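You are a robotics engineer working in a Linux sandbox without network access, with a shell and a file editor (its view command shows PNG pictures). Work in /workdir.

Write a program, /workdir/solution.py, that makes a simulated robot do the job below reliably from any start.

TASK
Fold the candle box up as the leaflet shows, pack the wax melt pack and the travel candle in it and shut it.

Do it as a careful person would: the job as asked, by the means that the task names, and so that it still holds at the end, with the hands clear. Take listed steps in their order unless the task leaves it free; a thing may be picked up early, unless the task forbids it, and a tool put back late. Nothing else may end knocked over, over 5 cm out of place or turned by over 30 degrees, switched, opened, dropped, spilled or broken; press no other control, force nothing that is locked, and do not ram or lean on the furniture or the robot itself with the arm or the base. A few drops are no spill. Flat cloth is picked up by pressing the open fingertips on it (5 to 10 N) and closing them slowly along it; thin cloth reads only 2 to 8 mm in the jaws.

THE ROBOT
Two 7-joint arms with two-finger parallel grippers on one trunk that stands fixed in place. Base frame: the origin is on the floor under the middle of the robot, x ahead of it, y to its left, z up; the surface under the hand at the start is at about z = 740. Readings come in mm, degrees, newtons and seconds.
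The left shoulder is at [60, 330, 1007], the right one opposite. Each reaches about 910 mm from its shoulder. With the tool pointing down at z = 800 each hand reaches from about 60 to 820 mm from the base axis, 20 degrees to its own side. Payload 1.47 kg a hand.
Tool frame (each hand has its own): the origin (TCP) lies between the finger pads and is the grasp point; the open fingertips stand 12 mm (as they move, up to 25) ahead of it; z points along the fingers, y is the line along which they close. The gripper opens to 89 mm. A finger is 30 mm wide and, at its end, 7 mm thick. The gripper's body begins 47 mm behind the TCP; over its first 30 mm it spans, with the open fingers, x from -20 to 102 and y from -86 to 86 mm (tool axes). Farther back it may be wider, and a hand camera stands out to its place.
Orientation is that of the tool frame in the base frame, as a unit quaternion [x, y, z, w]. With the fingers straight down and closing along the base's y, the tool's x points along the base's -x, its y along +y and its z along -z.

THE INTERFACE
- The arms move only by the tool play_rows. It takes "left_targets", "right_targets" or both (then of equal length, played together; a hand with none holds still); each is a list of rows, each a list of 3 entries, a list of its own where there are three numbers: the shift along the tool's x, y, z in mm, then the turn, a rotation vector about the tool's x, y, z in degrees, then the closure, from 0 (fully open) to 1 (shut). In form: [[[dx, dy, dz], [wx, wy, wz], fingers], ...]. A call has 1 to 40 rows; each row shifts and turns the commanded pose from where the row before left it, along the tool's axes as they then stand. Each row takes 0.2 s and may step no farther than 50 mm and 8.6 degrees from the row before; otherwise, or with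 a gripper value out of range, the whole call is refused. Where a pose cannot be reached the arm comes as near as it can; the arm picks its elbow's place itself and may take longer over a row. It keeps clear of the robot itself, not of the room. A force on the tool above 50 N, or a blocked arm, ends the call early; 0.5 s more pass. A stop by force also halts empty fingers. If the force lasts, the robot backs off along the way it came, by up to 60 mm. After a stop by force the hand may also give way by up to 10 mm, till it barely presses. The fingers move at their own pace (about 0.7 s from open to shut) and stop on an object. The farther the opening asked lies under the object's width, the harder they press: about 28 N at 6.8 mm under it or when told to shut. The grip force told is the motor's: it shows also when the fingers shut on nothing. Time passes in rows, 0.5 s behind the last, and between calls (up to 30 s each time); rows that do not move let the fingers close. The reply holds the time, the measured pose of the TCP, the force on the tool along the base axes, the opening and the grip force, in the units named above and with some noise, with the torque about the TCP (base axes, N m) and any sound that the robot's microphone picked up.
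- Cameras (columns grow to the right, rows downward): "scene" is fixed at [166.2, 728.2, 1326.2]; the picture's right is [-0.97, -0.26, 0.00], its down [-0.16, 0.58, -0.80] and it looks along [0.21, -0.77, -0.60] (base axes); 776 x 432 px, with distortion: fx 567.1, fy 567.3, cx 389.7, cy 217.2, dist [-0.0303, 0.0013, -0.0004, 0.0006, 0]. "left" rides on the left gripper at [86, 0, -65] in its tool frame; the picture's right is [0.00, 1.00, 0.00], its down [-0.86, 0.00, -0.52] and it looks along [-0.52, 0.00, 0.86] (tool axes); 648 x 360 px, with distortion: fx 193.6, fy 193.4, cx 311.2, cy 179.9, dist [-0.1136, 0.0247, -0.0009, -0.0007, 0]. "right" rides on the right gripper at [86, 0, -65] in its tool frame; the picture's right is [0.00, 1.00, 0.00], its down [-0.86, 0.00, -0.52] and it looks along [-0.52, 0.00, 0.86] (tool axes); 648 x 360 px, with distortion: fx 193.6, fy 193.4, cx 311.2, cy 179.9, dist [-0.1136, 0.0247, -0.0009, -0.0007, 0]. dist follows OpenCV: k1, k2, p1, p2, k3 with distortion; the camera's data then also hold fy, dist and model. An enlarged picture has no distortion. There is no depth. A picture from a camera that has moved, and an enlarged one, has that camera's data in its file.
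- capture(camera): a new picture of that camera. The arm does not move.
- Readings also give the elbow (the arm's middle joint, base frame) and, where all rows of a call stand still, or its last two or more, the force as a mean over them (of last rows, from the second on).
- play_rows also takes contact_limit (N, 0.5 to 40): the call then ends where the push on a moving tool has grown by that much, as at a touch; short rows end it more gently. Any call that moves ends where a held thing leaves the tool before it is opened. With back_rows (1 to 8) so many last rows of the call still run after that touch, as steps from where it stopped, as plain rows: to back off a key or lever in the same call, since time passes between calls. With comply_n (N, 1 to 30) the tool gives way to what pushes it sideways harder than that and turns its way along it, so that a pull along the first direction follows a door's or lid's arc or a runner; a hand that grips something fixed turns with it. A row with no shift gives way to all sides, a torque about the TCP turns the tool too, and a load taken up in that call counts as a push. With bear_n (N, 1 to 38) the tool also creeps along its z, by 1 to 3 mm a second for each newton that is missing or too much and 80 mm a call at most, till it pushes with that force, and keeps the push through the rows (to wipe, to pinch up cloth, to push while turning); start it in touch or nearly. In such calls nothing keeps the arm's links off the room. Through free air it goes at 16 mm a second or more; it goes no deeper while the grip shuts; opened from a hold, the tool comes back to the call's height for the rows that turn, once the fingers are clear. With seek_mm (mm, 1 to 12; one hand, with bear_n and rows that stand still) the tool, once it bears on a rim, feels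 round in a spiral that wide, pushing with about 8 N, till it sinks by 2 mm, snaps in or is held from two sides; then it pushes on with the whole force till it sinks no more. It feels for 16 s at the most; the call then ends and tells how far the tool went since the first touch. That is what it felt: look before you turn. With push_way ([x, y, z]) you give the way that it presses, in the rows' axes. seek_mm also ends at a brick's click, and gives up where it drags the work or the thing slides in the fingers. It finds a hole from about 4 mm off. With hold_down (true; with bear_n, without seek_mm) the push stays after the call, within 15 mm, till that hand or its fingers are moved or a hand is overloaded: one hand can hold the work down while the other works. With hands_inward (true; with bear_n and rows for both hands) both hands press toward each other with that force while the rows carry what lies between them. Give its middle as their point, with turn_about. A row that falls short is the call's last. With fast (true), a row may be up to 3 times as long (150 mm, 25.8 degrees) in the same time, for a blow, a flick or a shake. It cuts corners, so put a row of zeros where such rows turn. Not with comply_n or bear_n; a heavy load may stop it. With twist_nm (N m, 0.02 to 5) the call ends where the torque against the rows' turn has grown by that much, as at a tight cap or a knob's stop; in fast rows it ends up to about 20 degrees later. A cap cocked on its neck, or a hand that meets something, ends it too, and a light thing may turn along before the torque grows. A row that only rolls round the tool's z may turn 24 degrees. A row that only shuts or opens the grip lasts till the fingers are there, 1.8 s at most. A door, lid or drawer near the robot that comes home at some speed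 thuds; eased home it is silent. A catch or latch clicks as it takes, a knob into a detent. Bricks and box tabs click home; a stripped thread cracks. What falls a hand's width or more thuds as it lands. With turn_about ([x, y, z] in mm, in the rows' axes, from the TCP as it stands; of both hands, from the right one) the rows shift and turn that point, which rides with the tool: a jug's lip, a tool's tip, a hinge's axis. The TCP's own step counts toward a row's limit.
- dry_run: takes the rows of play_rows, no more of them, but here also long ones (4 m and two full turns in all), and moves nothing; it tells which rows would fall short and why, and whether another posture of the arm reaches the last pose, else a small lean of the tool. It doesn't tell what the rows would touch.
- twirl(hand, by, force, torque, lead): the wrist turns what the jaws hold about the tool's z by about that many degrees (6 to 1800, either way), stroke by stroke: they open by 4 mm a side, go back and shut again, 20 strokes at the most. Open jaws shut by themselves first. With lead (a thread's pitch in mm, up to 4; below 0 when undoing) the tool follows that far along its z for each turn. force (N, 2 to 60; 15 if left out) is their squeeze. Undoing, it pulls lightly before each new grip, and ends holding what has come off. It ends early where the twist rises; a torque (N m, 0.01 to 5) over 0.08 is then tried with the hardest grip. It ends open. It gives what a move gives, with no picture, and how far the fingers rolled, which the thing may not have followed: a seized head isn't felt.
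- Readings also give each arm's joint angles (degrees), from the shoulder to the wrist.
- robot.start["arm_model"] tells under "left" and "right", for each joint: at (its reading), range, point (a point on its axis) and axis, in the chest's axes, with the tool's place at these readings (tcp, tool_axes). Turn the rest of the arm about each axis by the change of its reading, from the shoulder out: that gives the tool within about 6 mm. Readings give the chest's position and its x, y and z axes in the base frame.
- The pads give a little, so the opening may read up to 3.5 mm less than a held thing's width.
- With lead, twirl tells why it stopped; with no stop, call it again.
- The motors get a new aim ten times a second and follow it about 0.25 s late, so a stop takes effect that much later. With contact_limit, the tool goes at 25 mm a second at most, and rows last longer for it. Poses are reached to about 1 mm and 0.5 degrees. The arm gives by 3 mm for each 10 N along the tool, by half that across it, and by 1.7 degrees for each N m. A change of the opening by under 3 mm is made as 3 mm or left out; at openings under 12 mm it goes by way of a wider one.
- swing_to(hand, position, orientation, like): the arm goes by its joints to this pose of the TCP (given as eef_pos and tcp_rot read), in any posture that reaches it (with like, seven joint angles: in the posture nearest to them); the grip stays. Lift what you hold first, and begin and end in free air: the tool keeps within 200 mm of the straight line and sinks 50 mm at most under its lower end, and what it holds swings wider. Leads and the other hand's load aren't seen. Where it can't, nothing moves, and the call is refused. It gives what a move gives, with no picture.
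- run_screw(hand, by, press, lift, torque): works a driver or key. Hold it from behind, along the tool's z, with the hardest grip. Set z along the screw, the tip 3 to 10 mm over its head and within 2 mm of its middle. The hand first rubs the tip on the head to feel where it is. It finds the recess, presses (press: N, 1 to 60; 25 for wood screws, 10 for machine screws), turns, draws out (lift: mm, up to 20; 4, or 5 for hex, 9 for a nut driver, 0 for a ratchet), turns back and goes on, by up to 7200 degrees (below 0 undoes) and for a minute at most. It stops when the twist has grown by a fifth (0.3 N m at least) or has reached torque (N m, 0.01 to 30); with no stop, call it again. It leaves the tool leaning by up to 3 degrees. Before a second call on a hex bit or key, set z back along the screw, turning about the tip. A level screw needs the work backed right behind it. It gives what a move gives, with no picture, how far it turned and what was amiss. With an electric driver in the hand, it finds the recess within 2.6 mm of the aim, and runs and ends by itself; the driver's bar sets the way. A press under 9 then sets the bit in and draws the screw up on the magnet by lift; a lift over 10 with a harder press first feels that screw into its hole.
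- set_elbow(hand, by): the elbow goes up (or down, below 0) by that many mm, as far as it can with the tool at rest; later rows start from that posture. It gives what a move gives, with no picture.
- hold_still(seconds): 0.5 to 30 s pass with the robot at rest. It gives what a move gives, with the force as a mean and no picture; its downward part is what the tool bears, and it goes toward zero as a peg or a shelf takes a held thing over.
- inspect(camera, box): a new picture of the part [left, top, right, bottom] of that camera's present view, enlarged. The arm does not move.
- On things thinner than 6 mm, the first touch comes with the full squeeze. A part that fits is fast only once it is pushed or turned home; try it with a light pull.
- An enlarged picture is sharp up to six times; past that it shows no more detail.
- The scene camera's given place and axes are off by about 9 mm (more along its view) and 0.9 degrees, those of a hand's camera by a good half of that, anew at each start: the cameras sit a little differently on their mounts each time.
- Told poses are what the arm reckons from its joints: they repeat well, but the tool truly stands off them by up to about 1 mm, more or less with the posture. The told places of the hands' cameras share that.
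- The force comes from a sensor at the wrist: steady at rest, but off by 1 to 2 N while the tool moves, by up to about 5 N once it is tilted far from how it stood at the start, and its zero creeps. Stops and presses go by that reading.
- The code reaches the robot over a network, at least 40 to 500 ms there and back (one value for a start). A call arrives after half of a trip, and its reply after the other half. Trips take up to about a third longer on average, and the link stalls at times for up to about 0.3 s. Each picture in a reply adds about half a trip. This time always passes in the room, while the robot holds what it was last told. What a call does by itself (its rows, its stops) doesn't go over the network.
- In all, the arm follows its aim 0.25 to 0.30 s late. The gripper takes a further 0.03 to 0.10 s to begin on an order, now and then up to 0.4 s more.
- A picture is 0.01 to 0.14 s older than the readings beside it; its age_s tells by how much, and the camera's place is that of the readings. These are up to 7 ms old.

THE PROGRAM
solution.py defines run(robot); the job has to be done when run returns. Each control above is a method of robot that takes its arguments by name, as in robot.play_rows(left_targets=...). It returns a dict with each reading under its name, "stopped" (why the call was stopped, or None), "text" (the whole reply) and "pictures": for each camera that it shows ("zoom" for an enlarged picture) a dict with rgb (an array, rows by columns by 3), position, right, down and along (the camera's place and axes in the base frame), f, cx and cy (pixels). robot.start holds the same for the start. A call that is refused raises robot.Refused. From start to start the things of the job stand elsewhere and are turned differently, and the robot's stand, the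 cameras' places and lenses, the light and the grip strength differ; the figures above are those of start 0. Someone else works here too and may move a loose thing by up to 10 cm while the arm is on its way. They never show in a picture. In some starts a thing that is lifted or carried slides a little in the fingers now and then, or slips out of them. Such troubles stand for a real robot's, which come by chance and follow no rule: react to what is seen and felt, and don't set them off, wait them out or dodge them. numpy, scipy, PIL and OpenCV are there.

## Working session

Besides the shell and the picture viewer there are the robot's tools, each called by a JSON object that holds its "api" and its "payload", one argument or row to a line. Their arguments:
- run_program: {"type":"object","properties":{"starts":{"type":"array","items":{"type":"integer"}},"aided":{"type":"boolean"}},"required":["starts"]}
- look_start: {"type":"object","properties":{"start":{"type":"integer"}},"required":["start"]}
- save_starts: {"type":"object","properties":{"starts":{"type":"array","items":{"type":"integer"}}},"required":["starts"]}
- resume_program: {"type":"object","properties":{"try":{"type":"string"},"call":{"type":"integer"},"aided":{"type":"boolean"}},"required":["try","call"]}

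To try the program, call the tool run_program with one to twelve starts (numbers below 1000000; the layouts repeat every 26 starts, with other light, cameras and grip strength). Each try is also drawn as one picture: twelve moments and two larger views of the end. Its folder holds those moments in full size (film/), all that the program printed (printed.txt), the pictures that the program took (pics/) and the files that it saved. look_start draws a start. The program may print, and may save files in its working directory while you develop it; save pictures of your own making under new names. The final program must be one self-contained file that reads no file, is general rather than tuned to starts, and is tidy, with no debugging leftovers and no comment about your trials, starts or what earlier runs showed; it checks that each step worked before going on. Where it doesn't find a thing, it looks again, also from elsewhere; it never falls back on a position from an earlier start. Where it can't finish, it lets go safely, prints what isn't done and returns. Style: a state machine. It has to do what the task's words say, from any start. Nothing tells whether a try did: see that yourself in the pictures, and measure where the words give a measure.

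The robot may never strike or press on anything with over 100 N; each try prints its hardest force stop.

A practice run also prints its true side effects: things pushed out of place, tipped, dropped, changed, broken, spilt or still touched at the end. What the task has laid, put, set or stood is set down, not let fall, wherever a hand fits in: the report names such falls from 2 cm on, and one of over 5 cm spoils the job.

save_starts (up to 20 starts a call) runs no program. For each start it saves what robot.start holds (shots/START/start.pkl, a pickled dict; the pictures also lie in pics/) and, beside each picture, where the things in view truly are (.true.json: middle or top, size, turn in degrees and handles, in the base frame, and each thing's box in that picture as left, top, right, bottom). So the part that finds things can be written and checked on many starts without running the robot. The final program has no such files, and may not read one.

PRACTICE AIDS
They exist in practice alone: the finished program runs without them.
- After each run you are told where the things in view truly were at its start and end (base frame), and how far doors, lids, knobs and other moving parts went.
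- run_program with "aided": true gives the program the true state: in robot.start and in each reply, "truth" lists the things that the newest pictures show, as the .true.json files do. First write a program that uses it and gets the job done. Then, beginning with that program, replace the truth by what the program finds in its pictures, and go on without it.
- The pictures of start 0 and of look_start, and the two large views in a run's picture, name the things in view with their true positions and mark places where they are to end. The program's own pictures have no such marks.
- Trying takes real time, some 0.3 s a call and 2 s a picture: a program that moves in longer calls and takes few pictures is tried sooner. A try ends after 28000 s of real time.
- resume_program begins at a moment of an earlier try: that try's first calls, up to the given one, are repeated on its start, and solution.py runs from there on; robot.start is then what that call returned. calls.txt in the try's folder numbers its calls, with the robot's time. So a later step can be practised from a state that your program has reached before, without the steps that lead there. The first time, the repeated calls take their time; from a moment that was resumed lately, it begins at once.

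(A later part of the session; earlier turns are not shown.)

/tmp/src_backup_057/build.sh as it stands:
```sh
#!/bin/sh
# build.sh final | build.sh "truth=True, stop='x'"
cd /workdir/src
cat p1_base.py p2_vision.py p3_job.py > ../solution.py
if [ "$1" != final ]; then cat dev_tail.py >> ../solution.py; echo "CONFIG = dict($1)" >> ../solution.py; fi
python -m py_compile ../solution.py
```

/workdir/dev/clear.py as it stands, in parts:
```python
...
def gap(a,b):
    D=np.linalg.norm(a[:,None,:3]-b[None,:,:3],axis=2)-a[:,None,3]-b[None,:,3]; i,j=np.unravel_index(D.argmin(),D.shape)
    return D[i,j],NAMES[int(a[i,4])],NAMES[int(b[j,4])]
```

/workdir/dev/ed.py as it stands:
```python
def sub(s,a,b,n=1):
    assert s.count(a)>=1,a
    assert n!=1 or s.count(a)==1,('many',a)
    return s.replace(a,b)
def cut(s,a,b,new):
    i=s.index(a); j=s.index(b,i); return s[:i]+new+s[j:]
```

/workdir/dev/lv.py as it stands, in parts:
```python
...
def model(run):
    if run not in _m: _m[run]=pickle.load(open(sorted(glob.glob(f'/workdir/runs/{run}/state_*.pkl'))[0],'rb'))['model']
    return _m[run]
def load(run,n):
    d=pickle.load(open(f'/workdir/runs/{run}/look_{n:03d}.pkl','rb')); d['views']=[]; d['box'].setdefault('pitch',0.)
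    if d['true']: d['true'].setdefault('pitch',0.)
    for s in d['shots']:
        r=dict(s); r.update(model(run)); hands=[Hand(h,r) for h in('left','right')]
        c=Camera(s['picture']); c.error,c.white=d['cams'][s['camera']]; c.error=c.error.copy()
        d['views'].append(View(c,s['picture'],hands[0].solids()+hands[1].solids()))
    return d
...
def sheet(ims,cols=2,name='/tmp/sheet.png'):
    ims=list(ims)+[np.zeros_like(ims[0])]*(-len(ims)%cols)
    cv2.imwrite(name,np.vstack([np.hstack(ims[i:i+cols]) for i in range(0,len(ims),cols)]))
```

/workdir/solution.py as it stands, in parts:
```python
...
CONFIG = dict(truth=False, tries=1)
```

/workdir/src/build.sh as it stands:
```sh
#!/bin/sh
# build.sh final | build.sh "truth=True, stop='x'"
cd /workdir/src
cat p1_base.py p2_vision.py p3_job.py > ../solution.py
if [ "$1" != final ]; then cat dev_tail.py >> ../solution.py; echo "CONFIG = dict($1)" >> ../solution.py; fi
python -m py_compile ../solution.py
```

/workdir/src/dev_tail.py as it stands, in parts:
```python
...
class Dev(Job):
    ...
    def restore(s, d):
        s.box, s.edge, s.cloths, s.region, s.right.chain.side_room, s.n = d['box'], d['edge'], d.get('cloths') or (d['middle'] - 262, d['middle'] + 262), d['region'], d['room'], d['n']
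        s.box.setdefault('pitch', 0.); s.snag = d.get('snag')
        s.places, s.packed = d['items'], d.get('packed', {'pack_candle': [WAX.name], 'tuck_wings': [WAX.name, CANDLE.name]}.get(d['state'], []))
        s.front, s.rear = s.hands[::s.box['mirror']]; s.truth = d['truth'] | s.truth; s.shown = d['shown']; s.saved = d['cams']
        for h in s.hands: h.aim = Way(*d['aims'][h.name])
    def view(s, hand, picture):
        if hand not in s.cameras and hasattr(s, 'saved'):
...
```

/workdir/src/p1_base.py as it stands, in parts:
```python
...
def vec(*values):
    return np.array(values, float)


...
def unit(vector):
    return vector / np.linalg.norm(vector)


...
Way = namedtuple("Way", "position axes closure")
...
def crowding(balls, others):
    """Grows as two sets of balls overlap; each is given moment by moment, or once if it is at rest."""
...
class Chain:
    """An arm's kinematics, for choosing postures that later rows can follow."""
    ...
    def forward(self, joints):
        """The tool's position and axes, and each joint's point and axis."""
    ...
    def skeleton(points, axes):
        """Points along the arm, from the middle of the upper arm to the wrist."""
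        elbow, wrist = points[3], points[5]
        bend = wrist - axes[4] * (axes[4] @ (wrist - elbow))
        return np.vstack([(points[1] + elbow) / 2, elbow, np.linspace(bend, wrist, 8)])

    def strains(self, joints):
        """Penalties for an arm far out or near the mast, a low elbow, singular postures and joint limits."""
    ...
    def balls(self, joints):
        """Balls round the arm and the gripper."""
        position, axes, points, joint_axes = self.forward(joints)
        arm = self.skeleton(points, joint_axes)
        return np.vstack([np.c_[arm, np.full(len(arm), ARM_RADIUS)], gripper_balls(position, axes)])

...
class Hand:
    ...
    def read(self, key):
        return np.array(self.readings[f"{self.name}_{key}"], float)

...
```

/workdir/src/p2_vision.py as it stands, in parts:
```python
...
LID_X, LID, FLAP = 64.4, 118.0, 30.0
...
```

```bash
cd /workdir; cat > dev/gap.py <<'EOF'
"gap.py RUN 'qL' 'qR': nearest balls of the two arms"
import sys; sys.path.insert(0,'/workdir/dev')
from lv import *
run=sys.argv[1]; d=pickle.load(open(f'/workdir/runs/{run}/look_001.pkl','rb')); r=dict(d['shots'][0]); r.update(model(run))
L,R=Chain(r,'left'),Chain(r,'right')
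qL,qR=(vec(*map(float,a.split())) for a in sys.argv[2:4])
for n,c,q in(('L',L,qL),('R',R,qR)):
    p,A,P,ax=c.forward(q); print(n,'tcp',p,'z',A[:,2],'x',A[:,0]); print(np.c_[P,ax*100].round()); print('strains',c.strains(q))
a,b=L.balls(qL),R.balls(qR); D=np.linalg.norm(a[:,None,:3]-b[None,:,:3],axis=-1); O=a[:,None,3]+b[None,:,3]-D
for k in np.argsort(-O.ravel())[:5]:
    i,j=divmod(k,len(b)); print(i,j,'dist %.0f overlap %.0f'%(D[i,j],O[i,j]),a[i],b[j])
print('crowd',crowding(a[None],b))
EOF
python dev/gap.py 073_start174 "-29.6 22.1 63.5 119.4 -17.9 66.8 111.4" "56.9 24.6 20.4 106.1 -40.5 60.3 32.1"; python dev/gap.py 073_start166 "24.7 10.8 -0.5 143.2 0.2 24.9 24.1" "-62.1 -24.3 127.8 130.7 28.6 8.4 94"; grep -h "other arm\|itself" runs/0[45]*/log.txt runs/06[0-4]*/log.txt | cut -c1-250 | head -20; cat dev/rep.py | cut -c1-220
```

```text
L tcp [427.5 114.6 863.6] z [-0.2  0.1 -1. ] x [ 0.4  0.9 -0. ]
[[  60.  330. 1007.    0.    0. -100.]
 [  60.  330. 1007.  -49.   87.    0.]
 [ 156.  385. 1279.  -33.  -19.  -93.]
 [ 198.  354. 1270.   50.   80.  -34.]
 [ 434.  143. 1120.  -54.   59.   60.]
 [ 434.  143. 1120.   68.   72.  -10.]
 [ 463.  100. 1008.   24.  -10.   97.]]
strains [0.  0.  0.  1.5 0.  0. ]
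R tcp [285.3 168.  860.2] z [ 0.4 -0.1 -0.9] x [0.4 0.9 0. ]
[[  60. -330. 1007.    0.    0.  100.]
 [  60. -330. 1007.  -84.   55.    0.]
 [ 126. -228. 1274.   23.   35.   91.]
 [ 135. -180. 1253.  -96.   25.   15.]
 [ 192.  130. 1098.   10.   77.  -63.]
 [ 192.  130. 1098.  -90.  -19.  -39.]
 [ 223.  189.  995.   42.  -14.  -90.]]
strains [0. 0. 0. 0. 0. 0.]
21 17 dist 66 overlap -14 [382.4 133.7 920.2  26. ] [319.1 152.2 925.1  26. ]
21 18 dist 89 overlap -35 [382.4 133.7 920.2  26. ] [310.1 157.5 873.3  28. ]
22 18 dist 96 overlap -40 [400.8 125.8 871.4  28. ] [310.1 157.5 873.3  28. ]
0 10 dist 170 overlap -45 [ 128.6  342.3 1138.5   70. ] [ 189.7  201.  1066.7   55. ]
22 17 dist 101 overlap -47 [400.8 125.8 871.4  28. ] [319.1 152.2 925.1  26. ]
crowd 0.0
L tcp [431.4 163.3 766. ] z [ 0. -0. -1.] x [1. 0. 0.]
[[  60.  330. 1007.    0.    0. -100.]
 [  60.  330. 1007.   42.   91.    0.]
 [ 110.  307. 1295.  -17.    8.  -98.]
 [ 157.  286. 1285.   41.   91.    0.]
 [ 358.  196. 1011.  -40.   18.   90.]
 [ 358.  196. 1011.   41.   91.    0.]
 [ 429.  164.  916.   -2.    1.  100.]]
strains [0.  0.  0.  0.9 0.3 0. ]
R tcp [331.5 158.7 856.4] z [ 0.4  0.3 -0.9] x [ 0.7 -0.8 -0. ]
[[  60. -330. 1007.    0.    0.  100.]
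 [  60. -330. 1007.   88.   47.    0.]
 [   4. -223. 1274.  -19.   36.   91.]
 [  27. -178. 1261.  -88.   35.  -33.]
 [ 194.   30. 1033.   46.   42.  -79.]
 [ 194.   30. 1033.  -70.   71.   -3.]
 [ 276.  109.  986.   37.   33.  -87.]]
strains [0.  0.  0.  5.4 5.8 0. ]
12 22 dist 43 overlap 17 [391.6 164.  865.4  32. ] [351.1 175.9 871.3  28. ]
9 19 dist 96 overlap 14 [ 357.6  196.2 1011.3   70. ] [297.4 128.4 980.1  40. ]
9 20 dist 101 overlap 9 [ 357.6  196.2 1011.3   70. ] [317.9 146.6 932.4  40. ]
9 21 dist 89 overlap 7 [ 357.6  196.2 1011.3   70. ] [356.3 180.4 923.7  26. ]
11 21 dist 77 overlap -1 [428.2 164.7 946.   50. ] [356.3 180.4 923.7  26. ]
crowd 4.1661826932845365
#54 t83 L988 K F[-5.3 4 -22.5]@[-86 -24 5] K[-2.3 -1.2 1.1]@[31 11 104] w3.2 LS=34 BW=3 LID=10 box[-14 0 46 0 38] right hand out of reach, approached as far as the arm can: row 14 (row 14: the arm would meet the other arm; short by 7.0 mm and 3
#59 t91 L834 K box[-15 -2 1 0 0] right hand out of reach, approached as far as the arm can: row 4 (row 4: the arm would meet the other arm; short by 11.0 mm and 0.
#164 t332 L1177 K F[1.5 -3.4 -31.2]@[-34 -44 3] box[-1 38 1 -1 0] right hand out of reach, approached as far as the arm can: row 5 (row 5: the arm would meet the other arm; short by 10.0 mm and 4.
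#137 t278 L1177 K F[1.2 -3.8 -31.6]@[-34 -44 3] box[1 0 0 2 0] right hand out of reach, approached as far as the arm can: row 5 (row 5: the arm would meet the other arm; short by 15.0 mm and 7.
#169 t333 L1178 K F[-1.3 -4.3 -32.1]@[-32 -44 3] box[-1 38 1 0 0] right hand out of reach, approached as far as the arm can: row 1 (row 1: the arm would meet the other arm; short by 22.0 mm and 0.
#183 t369 L1272 K F[-0.4 -3.3 -32.8]@[-34 -44 5] box[-1 32 1 0 0] right hand out of reach, approached as far as the arm can: row 2 (row 2: the arm would meet the other arm; short by 14.0 mm and 0.
#260 t544 L1582 K w54.1 candle[481 69 802] right hand out of reach, approached as far as the arm can: row 6 (row 6: the arm would meet the other arm; short by 8.0 mm and 0.0
"report on fake records: worst cases per state"
import sys,pickle,glob; sys.path.insert(0,'/workdir/dev')
exec(open('/workdir/src/p1_base.py').read())
from clear import *
from multiprocessing import Pool
np.set_printoptions(precision=0,suppress=True,linewidth=200)
def one(n):
    d=pickle.load(open(f'/tmp/fake/rec{n}.pkl','rb')); st=pickle.load(open(f'/workdir/shots/{n}/start.pkl','rb')); ch=[Chain(st,h) for h in('left','right')]; out={}
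    def put(*k,v,x): out[k]=min(out.get(k,(1e9,)),(round(float(v)),n,x))
    last=[None,None]; S=[None,None]
    for i,(state,line,ql,qr,wl,wr) in enumerate(d['rec']):
        if i%2 and i+1<len(d['rec']) and d['rec'][i+1][1]==line: continue
        for k,(q,w) in enumerate(((ql,wl),(qr,wr))):
            if last[k] is not None and np.array_equal(last[k],q): continue
            last[k]=q; S[k]=spheres(ch[k],q,w); m=np.minimum(q-ch[k].low,ch[k].high-q)
            if line>0: put(state,'lim',v=m.min(),x=f'{"LR"[k]}{m.argmin()+1}:{line}'); put(state,'j6',v=abs(q[5]),x=f'{"LR"[k]}:{line}')
            put(state,'mast',v=np.linalg.norm(ch[k].balls(q)[:10,:2]-MAST,axis=1).min(),x=f'{"LR"[k]}:{line}')
            if k: pp,RR,P,A=ch[1].forward(q); put(state,'wall',v=551-d['middle']-(max(-P[3,1]+85*abs(A[3,1]),-P[5,1]+15,-(pp-280*RR[:,2])[1])+55),x=f':{line}')
        g=gap(*S); put(state,'gap' if line>0 else 'swinggap',v=g[0],x=f'{g[1]}-{g[2]}:{line}')
    return out,d
if __name__=='__main__':
    ns=[int(a) for a in sys.argv[1:]] or range(26); R=Pool(2).map(one,ns); T={}
    for out,d in R:
        for k,v in out.items(): T.setdefault(k,[]).append(v)
    LIM=dict(mast=88,lim=14,j6=12,wall=22,gap=15,swinggap=5)
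    for k,v in T.items():
        v=sorted(v); b=[x for x in v if x[0]<LIM[k[1]]]
        if b: print(k[0],k[1],len(b),' '.join('%d#%d(%s)'%x for x in b[:6]))
    for n,(o,d) in zip(ns,R):
        if d['bad']: print('UNREACHABLE',n,sorted(set(d['bad'])))
    print('t',np.mean([d['t'] for o,d in R]),'swings',np.mean([len(d['sw']) for o,d in R]))
```

```bash
cd /workdir
cat > /tmp/ov.py <<'EOF'
import sys; sys.path.insert(0,'/workdir/dev')
from lv import *
import json
st=pickle.load(open('/workdir/shots/0/start.pkl','rb'))
def proj(pic,P):
    A=np.array([pic[k] for k in('right','down','along')]); l=(P-pic['position'])@A.T
    return l[:,:2]/l[:,2:]*pic['f']+(pic['cx'],pic['cy']), pic['f']/l[:,2]
d=pickle.load(open('/workdir/runs/073_start174/look_001.pkl','rb'))
pic=dict(pickle.load(open('/workdir/shots/18/start.pkl','rb'))['pictures']['scene']); 
r=dict(d['shots'][0]); r.update(model('073_start174'))
fs=sorted(glob.glob('/workdir/runs/073_start174/film/*')); print([os.path.basename(f) for f in fs]); print([os.path.basename(f) for f in sorted(glob.glob('/workdir/runs/073_start174/pics/*'))][:6])
j=json.load(open(sorted(glob.glob('/workdir/runs/073_start174/pics/*scene.json'))[0])) if glob.glob('/workdir/runs/073_start174/pics/*scene.json') else None; print(j)
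EOF
python /tmp/ov.py; python - <<'EOF'
import pickle
p=pickle.load(open('/workdir/dev/probes.pkl','rb')); print(type(p),len(p)); print(str(p[0])[:600])
EOF
cat dev/clear.py | cut -c1-200; cat dev/probe_fit2.py | cut -c1-200 | head -30
```

```text
['00_0s.png', '01_6s.png', '02_12s.png', '03_17s.png', '04_23s.png', '05_28s.png', '06_34s.png', '07_40s.png', '08_46s.png', '09_52s.png', '10_58s.png', '11_62s.png']
['000_left.json', '000_left.png', '000_right.json', '000_right.png', '000_scene.json', '000_scene.png']
{'position': [146.3, 189.5, 1668.3], 'right': [-0.3692, -0.9294, 0.0], 'down': [-0.8691, 0.3452, -0.3541], 'along': [0.3291, -0.1307, -0.9352], 'f': 488.5, 'cx': 389.7, 'cy': 217.2, 'fy': 488.6, 'dist': [-0.0303, 0.0013, -0.0004, 0.0006, 0], 'model': 'radial', 'age_s': 0.097}
<class 'list'> 823
(True, [(array([388.29005106,  40.66399109, 991.88538814]), array([[ 0.9999954 , -0.00281063, -0.00114344],
       [-0.0028053 , -0.99998535,  0.00462948],
       [-0.00115644, -0.00462625, -0.99998863]]), array([[  60.        ,  329.9       , 1007.        ],
       [  60.        ,  329.9       , 1007.        ],
       [  77.7694015 ,  397.47218987, 1291.49973203],
       [ 114.30056939,  360.35183663, 1298.11510406],
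       [ 341.61245816,   99.31438606, 1239.05179374],
       [ 341.61245816,   99.31438606, 1239.05179374],
       [ 388.48620705,   40.00082641, 1141.6842257 ]]), array([[ 0.   
"capsule model of the arms"
import numpy as np
def spheres(ch,q,width=0):
    p,R,P,A=ch.forward(q); S=[]
    def cap(a,b,r,tag):
        for t in np.linspace(0,1,max(2,int(np.linalg.norm(b-a)/15))): S.append((*(a+t*(b-a)),r,tag))
    cap(P[1],P[2],50,0); cap(P[2],P[3],50,0)
    d=A[4]*np.sign(A[4]@(P[5]-P[3])); e=P[5]-d*(d@(P[5]-P[3]))
    cap(P[3],e,48,1); cap(e,P[5],42,1)
    top=p-R[:,2]*((p-P[5])@R[:,2]); cap(P[5],top,45,2); cap(top,p-R[:,2]*150,40,2)
    def blk(lo,hi,r,tag):
        ax=[np.linspace(l+r,h-r,max(1,int((h-l-2*r)/12)+2)) if h-l>2*r else [(l+h)/2] for l,h in zip(lo,hi)]
        for x in ax[0]:
            for y in ax[1]:
                for z in ax[2]: S.append((*(p+R@(x,y,z)),r,tag))
    blk((-22,-50,-150),(32,50,-47),20,3); blk((-55,-18,-120),(-25,18,-80),14,4); blk((40,-16,-98),(109,16,-66),16,5); blk((-14,-52-width/3,-52),(14,52+width/3,-30),11,6); blk((-13,-13-width/2,-25),(13
    return np.array(S)
NAMES='upper fore wrist body plug cam knuckle finger'.split()
def gap(a,b):
    D=np.linalg.norm(a[:,None,:3]-b[None,:,:3],axis=2)-a[:,None,3]-b[None,:,3]; i,j=np.unravel_index(D.argmin(),D.shape)
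    return D[i,j],NAMES[int(a[i,4])],NAMES[int(b[j,4])]
import pickle,numpy as np,sys
from scipy.optimize import least_squares
np.set_printoptions(precision=0,suppress=True,linewidth=200)
D=pickle.load(open('/workdir/dev/probes.pkl','rb'))
hit=np.array([d[0] for d in D])
def frames(f):
    p,R,P,A=f; F=lambda a,b: np.column_stack([a,b,np.cross(a,b)])
    return [(P[1],F(A[2],A[3])),(P[5],F(A[4],A[3])),(P[5],F(A[4],A[5])),(P[5],F(A[6],A[5])),(p,R)]
O=np.array([[[o for o,_ in frames(f)] for f in d[1]] for d in D]); Rm=np.array([[[r for _,r in frames(f)] for f in d[1]] for d in D])
f=D[0][1][0]; fr=frames(f); print([ (fr[i][1].T@(x-fr[i][0])) for i,x in ((0,f[2][3]),(1,f[2][3]),(3,f[2][6]),(3,f[0]))])
def segd(a,b,c,d):
    u,v,w=b-a,d-c,a-c; A=(u*u).sum(-1)+1e-9;B=(u*v).sum(-1);C=(v*v).sum(-1)+1e-9;Dd=(u*w).sum(-1);E=(v*w).sum(-1)
    s=np.clip((B*E-C*Dd)/(A*C-B*B+1e-6),0,1); t=np.clip((B*s+E)/C,0,1); s=np.clip((B*t-Dd)/A,0,1)
    return np.linalg.norm(w+s[...,None]*u-t[...,None]*v,axis=-1)
def gaps(links,x):
    x=x.reshape(-1,7); a=O[:,:,links]+np.einsum('nhkij,kj->nhki',Rm[:,:,links],x[:,:3]); b=O[:,:,links]+np.einsum('nhkij,kj->nhki',Rm[:,:,links],x[:,3:6])
    G=segd(a[:,0,:,None],b[:,0,:,None],a[:,1,None],b[:,1,None])-x[:,None,6]-x[None,:,6]; t=np.array(links)==4; G=G+1000*(t[:,None]&t[None]); return G.reshape(len(G),-1)
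if __name__=='__main__':
  rng=np.random.default_rng(0); best=None
  init=[(1,[340,0,40,170,0,0,40]),(2,[170,0,0,0,0,0,35]),(2,[0,-30,0,0,30,0,35]),(3,[0,0,0,0,0,-76,35]),(3,[30,0,-76,-90,0,-76,35]),(4,[0,0,-130,0,0,-70,35]),(4,[40,0,-82,93,0,-82,18])]
  links=[i for i,_ in init]; x0=np.array([v for _,v in init],float)
  for k in range(6):
    xs=(x0 if best is None or k<3 else best.x.reshape(-1,7))+rng.normal(0,25,x0.shape)*(k>0)*([1]*6+[.2])
    def res(x): g=gaps(links,x).min(1); return np.r_[np.where(hit,g,np.minimum(g,0)),(x-x0.ravel())*.08]
    lo=(x0-[80,80,80,80,80,80,0]); lo[:,6]=12; hi=x0+80; r=least_squares(res,np.clip(xs,lo+1,hi-1).ravel(),bounds=(lo.ravel(),hi.ravel()),loss='soft_l1',f_scale=4,max_nfev=40); print(r.cost)
    if best is None or r.cost<best.cost: best=r
  print(np.c_[links,best.x.reshape(-1,7)]); G=gaps(links,best.x); g=G.min(1); print(np.percentile(g[hit],[0,2,10,50,90,98,100]),np.percentile(g[~hit],[0,10,50]))
  i=G.argmin(1)[hit]; print(np.bincount(np.r_[i//len(links),i%len(links)]))
```

```bash
cd /workdir; cat > /tmp/ov.py <<'EOF'
import sys; sys.path.insert(0,'/workdir/dev')
from lv import *
def proj(pic,P):
    A=np.array([pic[k] for k in('right','down','along')]); l=(P-pic['position'])@A.T
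    return l[:,:2]/l[:,2:]*pic['f']+(pic['cx'],pic['cy']), pic['f']/l[:,2]
S=[pickle.load(open(f'/workdir/shots/{n}/start.pkl','rb')) for n in range(26)]
def vis(st):
    pic=st['pictures']['scene']; n=0
    for h in('left','right'):
        c=Chain(st,h); P=c.forward(c.home)[2]; px,k=proj(pic,P[[1,3,5]]); n+=((px>20).all(1)&(px<(756,412)).all(1)&(k>0))@(3,1,1)
    return n
o=sorted(range(26),key=lambda n:-vis(S[n]))[:4]; print(o,[vis(S[n]) for n in o]); ims=[]
for n in o:
    st=S[n]; pic=st['pictures']['scene']; im=np.ascontiguousarray(np.asarray(pic['rgb'])[...,::-1]); print(pic['position'])
    for h in('left','right'):
        c=Chain(st,h); p,R,P,A=c.forward(c.home)
        sk=np.vstack([P[1:4],c.skeleton(P,A)[2:],P[6],p]); px,k=proj(pic,sk); cv2.polylines(im,[px.astype(np.int32)],False,(0,0,0),1)
        for i in(1,3,5):
            px,k=proj(pic,np.array([P[i],P[i]+100*A[i],P[i]-100*A[i]]))
            if (k>0).all():
                px=px.astype(int); cv2.line(im,tuple(px[0]),tuple(px[1]),(0,0,255),2); cv2.line(im,tuple(px[0]),tuple(px[2]),(255,0,0),2)
    ims.append(im)
sheet(ims)
EOF
python /tmp/ov.py
```

```text
[17, 18, 0, 5] [np.int64(10), np.int64(7), np.int64(6), np.int64(6)]
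[-136.6 1121.5 1761.2]
[  11.8    1.2 2021.3]
[ 166.2  728.2 1326.2]
[-306.4  897.9 1236.6]
```

View /tmp/sheet.png

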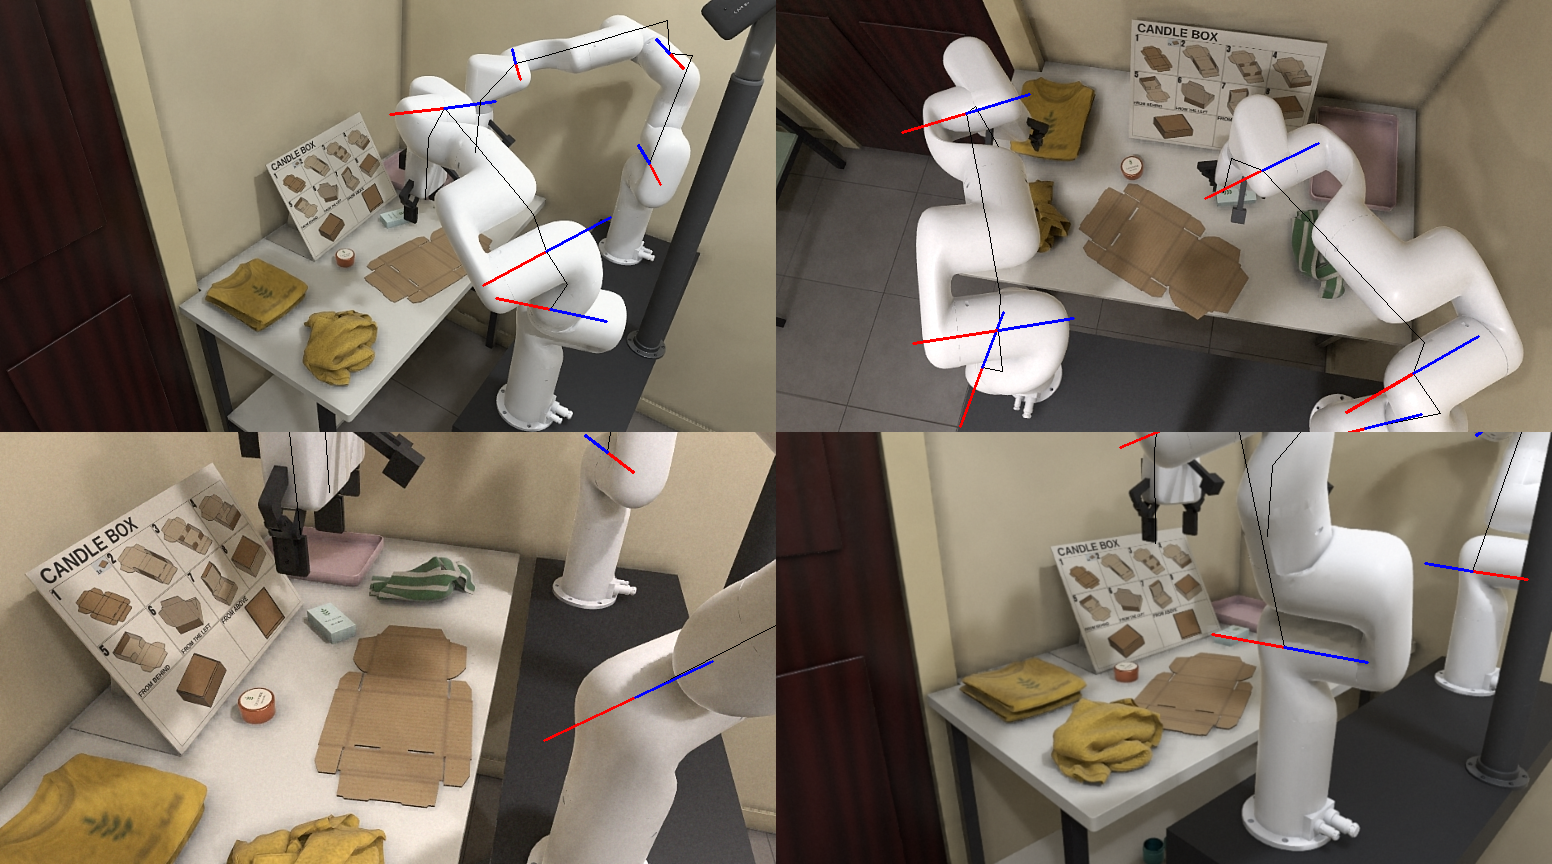

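```bash
cd /workdir; cat > dev/armfit.py <<'EOF'
import sys; sys.path.insert(0,'/workdir/dev')
from lv import *
D=pickle.load(open('/workdir/dev/probes.pkl','rb'))
def extra(run,qL,qR):
    d=pickle.load(open(f'/workdir/runs/{run}/look_001.pkl','rb')); r=dict(d['shots'][0]); r.update(model(run))
    return (True,[Chain(r,'left').forward(vec(*qL)),Chain(r,'right').forward(vec(*qR))])
D+=[extra('073_start174',[-29.6,22.1,63.5,119.4,-17.9,66.8,111.4],[56.9,24.6,20.4,106.1,-40.5,60.3,32.1]),extra('073_start174',[-31.6,18.9,66.9,112.5,-14.2,75.4,109],[57.1,24.2,20.7,105.7,-40,61.2,31.9]),extra('073_start166',[24.7,10.8,-0.5,143.2,0.2,24.9,24.1],[-62.1,-24.3,127.8,130.7,28.6,8.4,94])]
hit=np.array([d[0] for d in D])
def parts(f,s):
    p,R,P,A=f; up=unit(P[2]-P[1]); fore=A[4]*np.sign(A[4]@(P[5]-P[3])); bend=P[5]-fore*(fore@(P[5]-P[3])); z=R[:,2]; B=[]
    def cap(a,b,r,tag,n=6):
        for t in np.linspace(0,1,n): B.append((*(a+t*(b-a)),r,tag))
    cap(P[1]-s*85*A[1],P[1]-s*85*A[1]+115*up,50,0); cap(P[1]+60*up,P[2],50,1); cap(P[3]-s*25*A[3],P[3]+s*50*A[3],48,2,3)
    cap(P[3]+s*70*A[3],P[5]-190*fore+s*60*A[3],36,3); cap(P[5]-200*fore,P[5]-90*fore,42,4)
    cap(P[5]-80*fore+s*35*A[5],P[5]+s*45*A[5],32,5); cap(P[5]+s*20*A[5],P[5]-s*20*A[5],38,6,3)
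    top=p-z*((p-P[5])@z); cap(top+10*z*-1,p-150*z,40,7); cap(P[5]-s*20*A[5],top,38,6,3)
    for x,y,zz,r in((0,22,-130,33),(0,-22,-130,33),(0,22,-75,33),(0,-22,-75,33),(-38,0,-100,22),(60,0,-82,20),(93,0,-82,22),(0,45,-42,18),(0,-45,-42,18)): B.append((*(p+R@(x,y,zz)),r,8))
    return np.array(B)
N='shoulder upper elbow plate fore link5 link6 flange gripper'.split()
def gap(d):
    a,b=parts(d[1][0],1),parts(d[1][1],-1); G=np.linalg.norm(a[:,None,:3]-b[None,:,:3],axis=2)-a[:,None,3]-b[None,:,3]+1000*((a[:,None,4]==8)&(b[None,:,4]==8))
    i,j=np.unravel_index(G.argmin(),G.shape); return G[i,j],tuple(sorted((N[int(a[i,4])],N[int(b[j,4])])))
if __name__=='__main__':
    g=[gap(d) for d in D]; v=np.array([x[0] for x in g]); print(hit.sum(),np.percentile(v[hit],[0,2,10,50,90,98,100]),np.percentile(v[~hit],[0,2,10,50])); print(g[-3:])
    for k in sorted({x[1] for x in g}):
        m=np.array([x[1]==k for x in g])
        if (m&hit).sum(): print(k,(m&hit).sum(),np.percentile(v[m&hit],[0,10,50,90,100]),'free min',v[m&~hit].min().round() if (m&~hit).any() else '')
EOF
python dev/armfit.py
```

```text
690 [-71.9 -46.7 -36.  -13.3   3.9  13.1  29.9] [-74.5 -68.4 -52.4 -11.7]
[(np.float64(-7.109670146261493), ('flange', 'shoulder')), (np.float64(-8.790193000588232), ('flange', 'shoulder')), (np.float64(7.299176805861961), ('gripper', 'link6'))]
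('elbow', 'flange') 1 [-6.4 -6.4 -6.4 -6.4 -6.4] free min 32.0
('elbow', 'link5') 3 [ 5.6  7.9 17.1 27.3 29.9] free min 
('flange', 'flange') 8 [-11.9 -11.9  -8.5  -4.1   0.3] free min 
('flange', 'fore') 126 [-57.4 -39.6 -11.3   4.9  16.9] free min -70.0
('flange', 'gripper') 234 [-52.8 -36.  -21.5  -5.   12.5] free min -30.0
('flange', 'link5') 12 [-15.1  -1.6   2.2  14.2  14.9] free min -34.0
('flange', 'link6') 218 [-52.9 -37.4  -4.2   2.    6.8] free min -22.0
('flange', 'shoulder') 2 [-8.8 -8.6 -7.9 -7.3 -7.1] free min 
('fore', 'gripper') 1 [6.2 6.2 6.2 6.2 6.2] free min 42.0
('fore', 'link5') 14 [-3.2  1.1 11.6 13.7 28.4] free min -57.0
('fore', 'link6') 4 [-71.9 -54.1  -8.2   0.1   1.8] free min -74.0
('gripper', 'link6') 24 [-33.1 -23.   -3.5   7.1  17.4] free min -45.0
('link5', 'link6') 38 [-41.8 -24.1  -9.4   9.6  10.9] free min -9.0
('link6', 'link6') 5 [-44.7 -30.6   1.5   5.4   7.8] free min 62.0
```

```bash
cd /workdir
grep "^==" runs/073_start167/log.txt | tr '\n' ';'; echo; sed -n '280,368p' runs/072_start167/calls.txt | awk '{printf "%s:%s:%s ",$1,$2,substr($4,1,3)}'; ls runs/072_start167/film; python - <<'EOF'
import cv2,glob,numpy as np
fs=sorted(glob.glob('/workdir/runs/072_start167/film/*'))[-4:]
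ims=[cv2.imread(f) for f in fs]; ims=[cv2.resize(i,(776,432)) for i in ims]
cv2.imwrite('/tmp/sheet.png',np.vstack([np.hstack(ims[:2]),np.hstack(ims[2:])]))
EOF
```

```text
== survey #0 t0 real0 ;== crease_near_side #8 t18 real34 ;== fold_near_side #29 t54 real119 ;== crease_far_side #48 t94 real220 ;== fold_far_side #72 t134 real341 ;== fold_front_ears #89 t168 real429 ;== fold_back_ears #113 t232 real600 ;== fold_front_wall #133 t282 real750 ;== check_front_wall #170 t356 real987 ;== crease_lid #177 t366 real1005 ;== pack_wax #210 t441 real1256 ;== pack_candle #232 t474 real1327 ;== tuck_wings #254 t501 real1384 ;== check_lid #280 t556 real1547 ;== tuck_flap #286 t566 real1566 ;== check_lid #299 t595 real1638 ;== flap_hangs_out #303 t600 real1647 ;== press_lid #304 t600 real1650 ;== check_lid #317 t635 real1735 ;== flap_hangs_out #321 t639 real1744 ;
280:559.6:pla 281:566.3:hol 282:568.0:pla 283:569.1:pla 284:572.0:pla 285:574.3:pla 286:579.5:swi 287:580.7:pla 288:580.8:cap 289:581.1:cap 290:586.5:pla 291:590.4:pla 292:592.6:pla 293:594.3:swi 294:595.7:pla 295:595.8:cap 296:596.1:cap 297:597.9:pla 298:600.7:pla 299:600.8:cap 300:601.1:cap 301:603.5:pla 302:605.0:pla 303:610.3:pla 304:612.5:pla 305:613.7:pla 306:614.6:pla 307:615.9:pla 308:617.4:pla 309:618.7:pla 310:620.2:pla 311:621.8:pla 312:623.0:pla 313:626.1:pla 314:628.1:pla 315:628.3:cap 316:628.6:cap 317:632.0:pla 318:635.9:pla 319:638.7:pla 320:638.9:cap 321:639.1:cap 322:641.0:pla 323:643.7:pla 324:643.8:cap 325:644.1:cap 326:647.1:pla 327:648.6:pla 328:654.6:pla 329:656.3:pla 330:657.4:pla 331:658.3:pla 332:659.6:pla 333:661.1:pla 334:662.4:pla 335:663.9:pla 336:665.4:pla 337:666.7:pla 338:669.7:pla 339:671.8:pla 340:672.0:cap 341:672.2:cap 342:675.3:pla 343:677.3:swi 344:678.4:pla 345:682.2:pla 346:685.1:pla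 347:685.3:cap 348:685.6:cap 349:687.4:pla 350:690.2:pla 351:690.3:cap 352:690.6:cap 353:692.8:pla 354:694.3:pla 355:699.4:pla 356:701.3:pla 357:702.4:pla 358:703.3:pla 359:704.6:pla 360:706.1:pla 361:707.4:pla 362:708.9:pla 363:710.4:pla 364:711.7:pla 365:714.6:pla 366:717.5:pla 367:717.6:cap 368:717.9:cap 00_0s.png
01_24s.png
02_64s.png
03_93s.png
04_120s.png
05_170s.png
06_212s.png
07_305s.png
08_385s.png
09_479s.png
10_665s.png
11_718s.png
```

View /tmp/sheet.png

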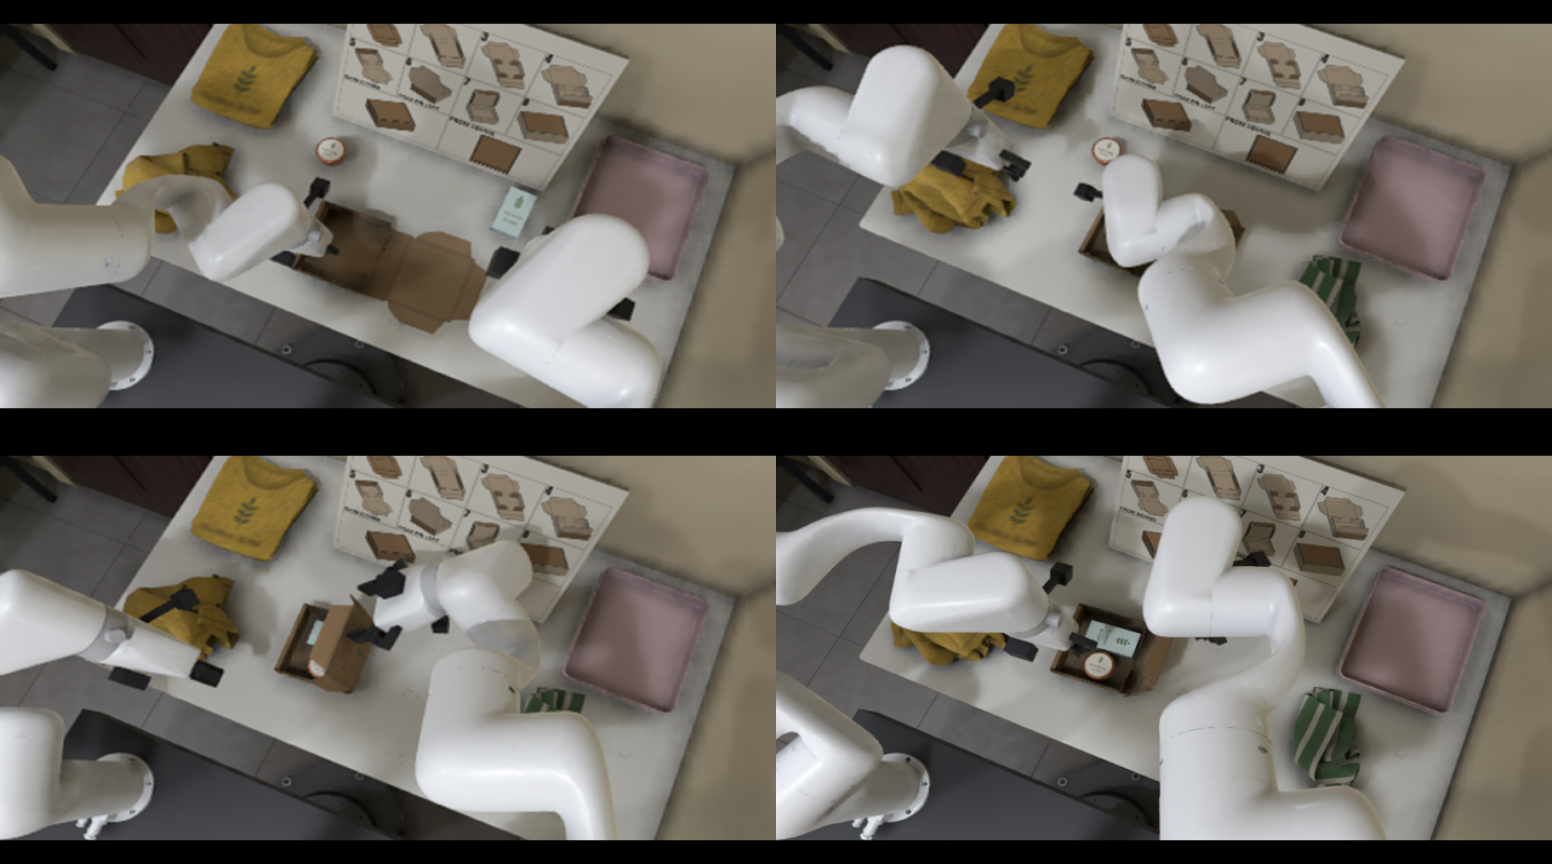

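```bash
cd /workdir; sed -n '236,283p' runs/072_start167/calls.txt | awk '{printf "%s:%s:%s ",$1,$2,substr($4,1,3)}'; echo; sed -n '/== tuck_wings/,/== check_lid/p' runs/073_start167/log.txt | cut -c1-170; ls runs/072_start167/pics/*.png | tail -32 | xargs -n1 basename | tr '\n' ' '
```

```text
236:489.5:pla 237:489.6:cap 238:489.9:cap 239:490.4:cap 240:491.8:pla 241:492.0:cap 242:493.2:pla 243:493.4:cap 244:494.5:pla 245:496.6:pla 246:498.5:pla 247:500.0:pla 248:500.3:cap 249:500.5:cap 250:502.8:pla 251:506.2:pla 252:507.7:pla 253:509.1:pla 254:510.2:pla 255:510.4:cap 256:512.0:pla 257:515.1:pla 258:518.9:pla 259:521.2:pla 260:523.3:swi 261:524.9:pla 262:525.1:cap 263:525.3:cap 264:527.2:pla 265:529.9:pla 266:530.1:cap 267:530.3:cap 268:532.5:pla 269:534.1:pla 270:539.2:pla 271:540.5:pla 272:541.6:pla 273:544.2:pla 274:546.5:pla 275:549.1:pla 276:551.4:pla 277:553.5:pla 278:555.0:pla 279:557.9:pla 280:559.6:pla 281:566.3:hol 282:568.0:pla 283:569.1:pla 
== tuck_wings #254 t501 real1384 
#255 t504 L1644 K 
#256 t508 L1645 K 
#257 t511 L1645 F 
#258 t513 L1645 Fswing 
#259 t514 L1645 F 
 loc37 0.84 [-0.5 0.5 -0.1] back 47/46 lid -1/0
#262 t516 L1647 F 
#263 t519 L1647 Fbear F[-2.8 0.3 -10.1]@[45 -56 45] 
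 loc38 0.84 [-0.6 0.7 -0.1] 
#266 t522 L1649 K F[-2.3 -0 -10.2]@[45 -57 45] 
#267 t524 L1650 K F[-2.6 0.4 -10.3]@[45 -57 45] 
#268 t529 L1651 K F[-2.4 -0 -10.2]@[45 -57 45] LW=52 LID=38 LBE=90 BW=91 
#269 t530 L1653 F LW=50 RBE=90 box[2 -3 0 0 0] 
#270 t532 L1654 F box[2 -3 0 0 0] 
#271 t534 L1655 F F[-0.9 -1.1 -0.9]@[97 5 83] lq[-1 -21 65 164 53 2 17] RW=51 box[2 -4 0 0 0] 
#272 t536 L1656 FK F[-6.3 -0.6 -1.7]@[79 4 83] K[6.1 0 -0.1]@[-26 13 90] lq[-6 -17 66 162 49 1 16] RW=97 LW=84 box[2 -4 0 0 0] 
#273 t539 L1659 FK F[-3.9 -1.3 -2.7]@[78 -1 75] K[3.9 0.4 0.7]@[-27 7 85] lq[-22 -31 84 157 85 13 -12] LID=42 LW=82 t pack[456 52 755] box[1 -5 0 1 0] stopped in row 4 (r
#274 t542 L1659 FK F[-5.4 -0.3 -1.2]@[77 -11 50] K[5 0 -1.9]@[-26 -5 65] w81.1 lq[-32 -30 95 156 100 11 -26] LID=63 RW=100 LW=87 box[1 -5 0 1 0] 
#275 t543 L1661 FK F[0.2 -1.5 -1.2]@[93 -11 51] lq[-26 -28 92 158 100 9 -23] LW=86 RW=86 t pack[460 53 755] candle[402 55 757] box[-3 -6 0 1 0] 
#276 t545 L1662 F F[0.1 -1.4 -1.4]@[124 -21 153] box[-3 -6 0 1 0] 
#277 t547 L1663 K F[0.3 -1.3 -1.5]@[123 -21 153] K[-0.6 -0.5 -2.7]@[-40 -7 55] LID=68 box[-4 -7 0 1 0] 
#278 t554 L1664 wait F[0.2 -1.2 -1.4]@[123 -21 153] K[-0.2 0.3 -2.1]@[-40 -7 55] box[-4 -7 0 1 0] 
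#279 t555 L1665 K F[-0.1 -1.4 -1.2]@[123 -20 153] box[-4 -7 0 1 0] 
#280 t556 L1666 K F[-0.1 -1.3 -1.4]@[123 -20 153] box[-4 -7 0 1 0] 
== check_lid #280 t556 real1547 
279_left.png 280_right.png 281_left.png 283_left.png 285_left.png 290_left.png 291_right.png 298_left.png 305_left.png 306_right.png 309_left.png 310_right.png 333_left.png 334_right.png 340_left.png 341_right.png 345_left.png 346_right.png 361_left.png 362_right.png 367_left.png 368_right.png 371_left.png 372_right.png 388_left.png 389_right.png 395_left.png 396_right.png 399_left.png 400_right.png 416_left.png 417_right.png 
```

```bash
cd /workdir; python - <<'EOF'
import cv2,glob,numpy as np,json
D='/workdir/runs/072_start167/pics/'
ims=[]
for n in('333_left','340_left','345_left','346_right','361_left','362_right'):
    im=cv2.imread(D+n+'.png'); j=json.load(open(D+n+'.json')); cv2.putText(im,n+str(j['position']),(5,15),0,.5,(0,0,255),1); ims.append(im)
cv2.imwrite('/tmp/sheet.png',np.vstack([np.hstack(ims[i:i+2]) for i in(0,2,4)]))
EOF
```

```text
(no output)
```

View /tmp/sheet.png

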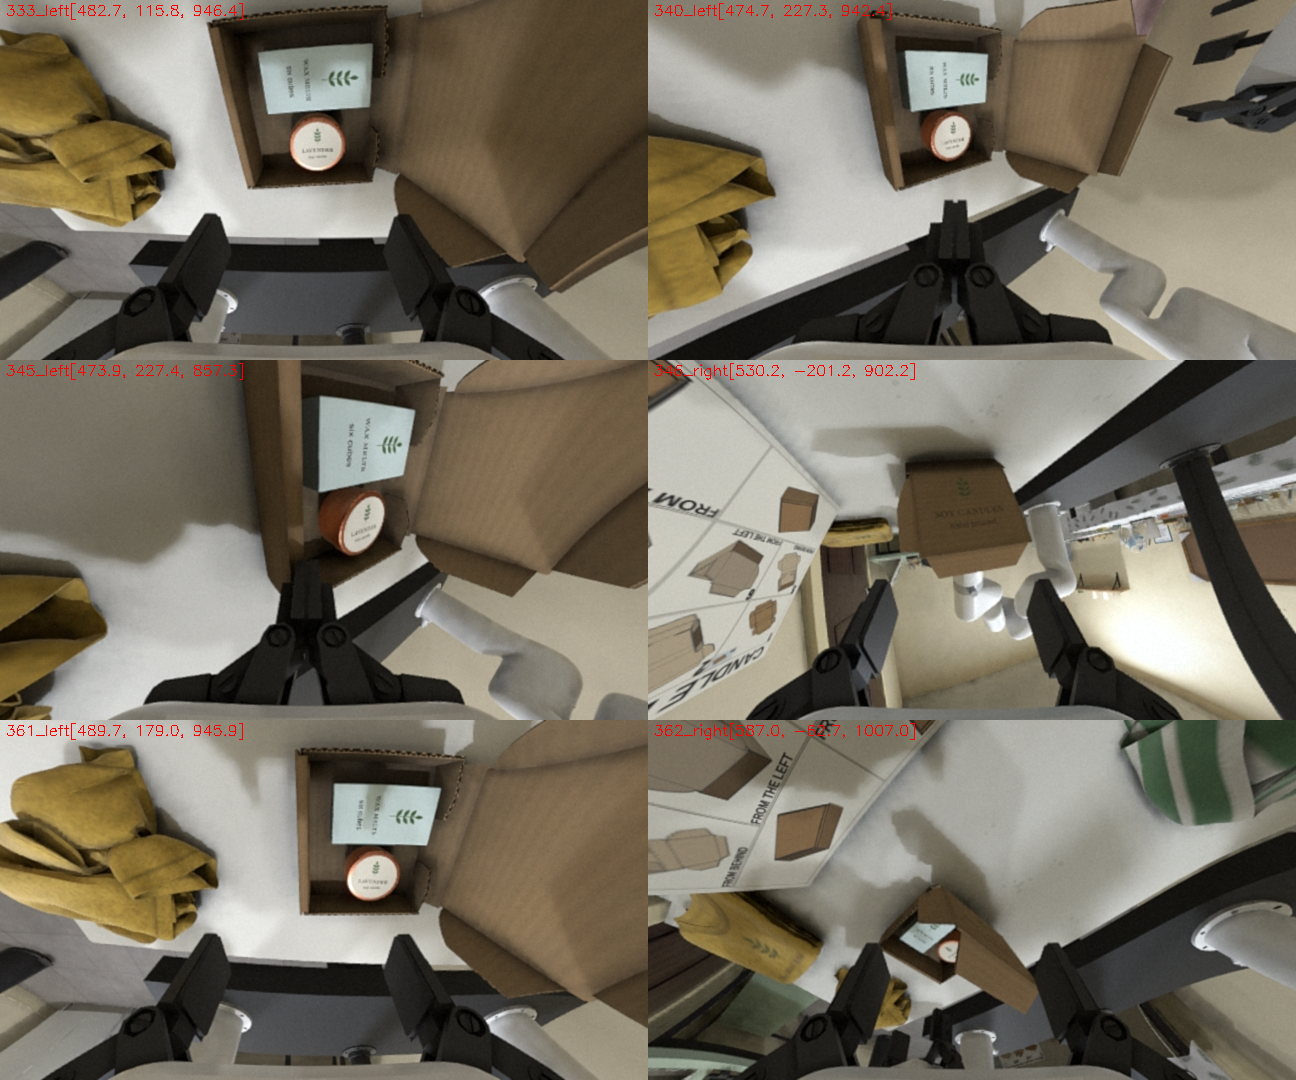

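```bash
cd /workdir; python - <<'EOF'
exec(open('/workdir/dev/ed.py').read())
s=open('src/dev_tail.py').read()
s=sub(s,"        for h in s.hands: h.aim = Way(*d['aims'][h.name])\n","        if not CONFIG.get('foreign'):\n            for h in s.hands: h.aim = Way(*d['aims'][h.name])\n")
open('src/dev_tail.py','w').write(s)
EOF
sh src/build.sh "truth=False, tries=2, foreign=True, resume='/workdir/runs/073_start167/state_254.pkl', stop='tuck_flap'"
```

```text
(no output)
```

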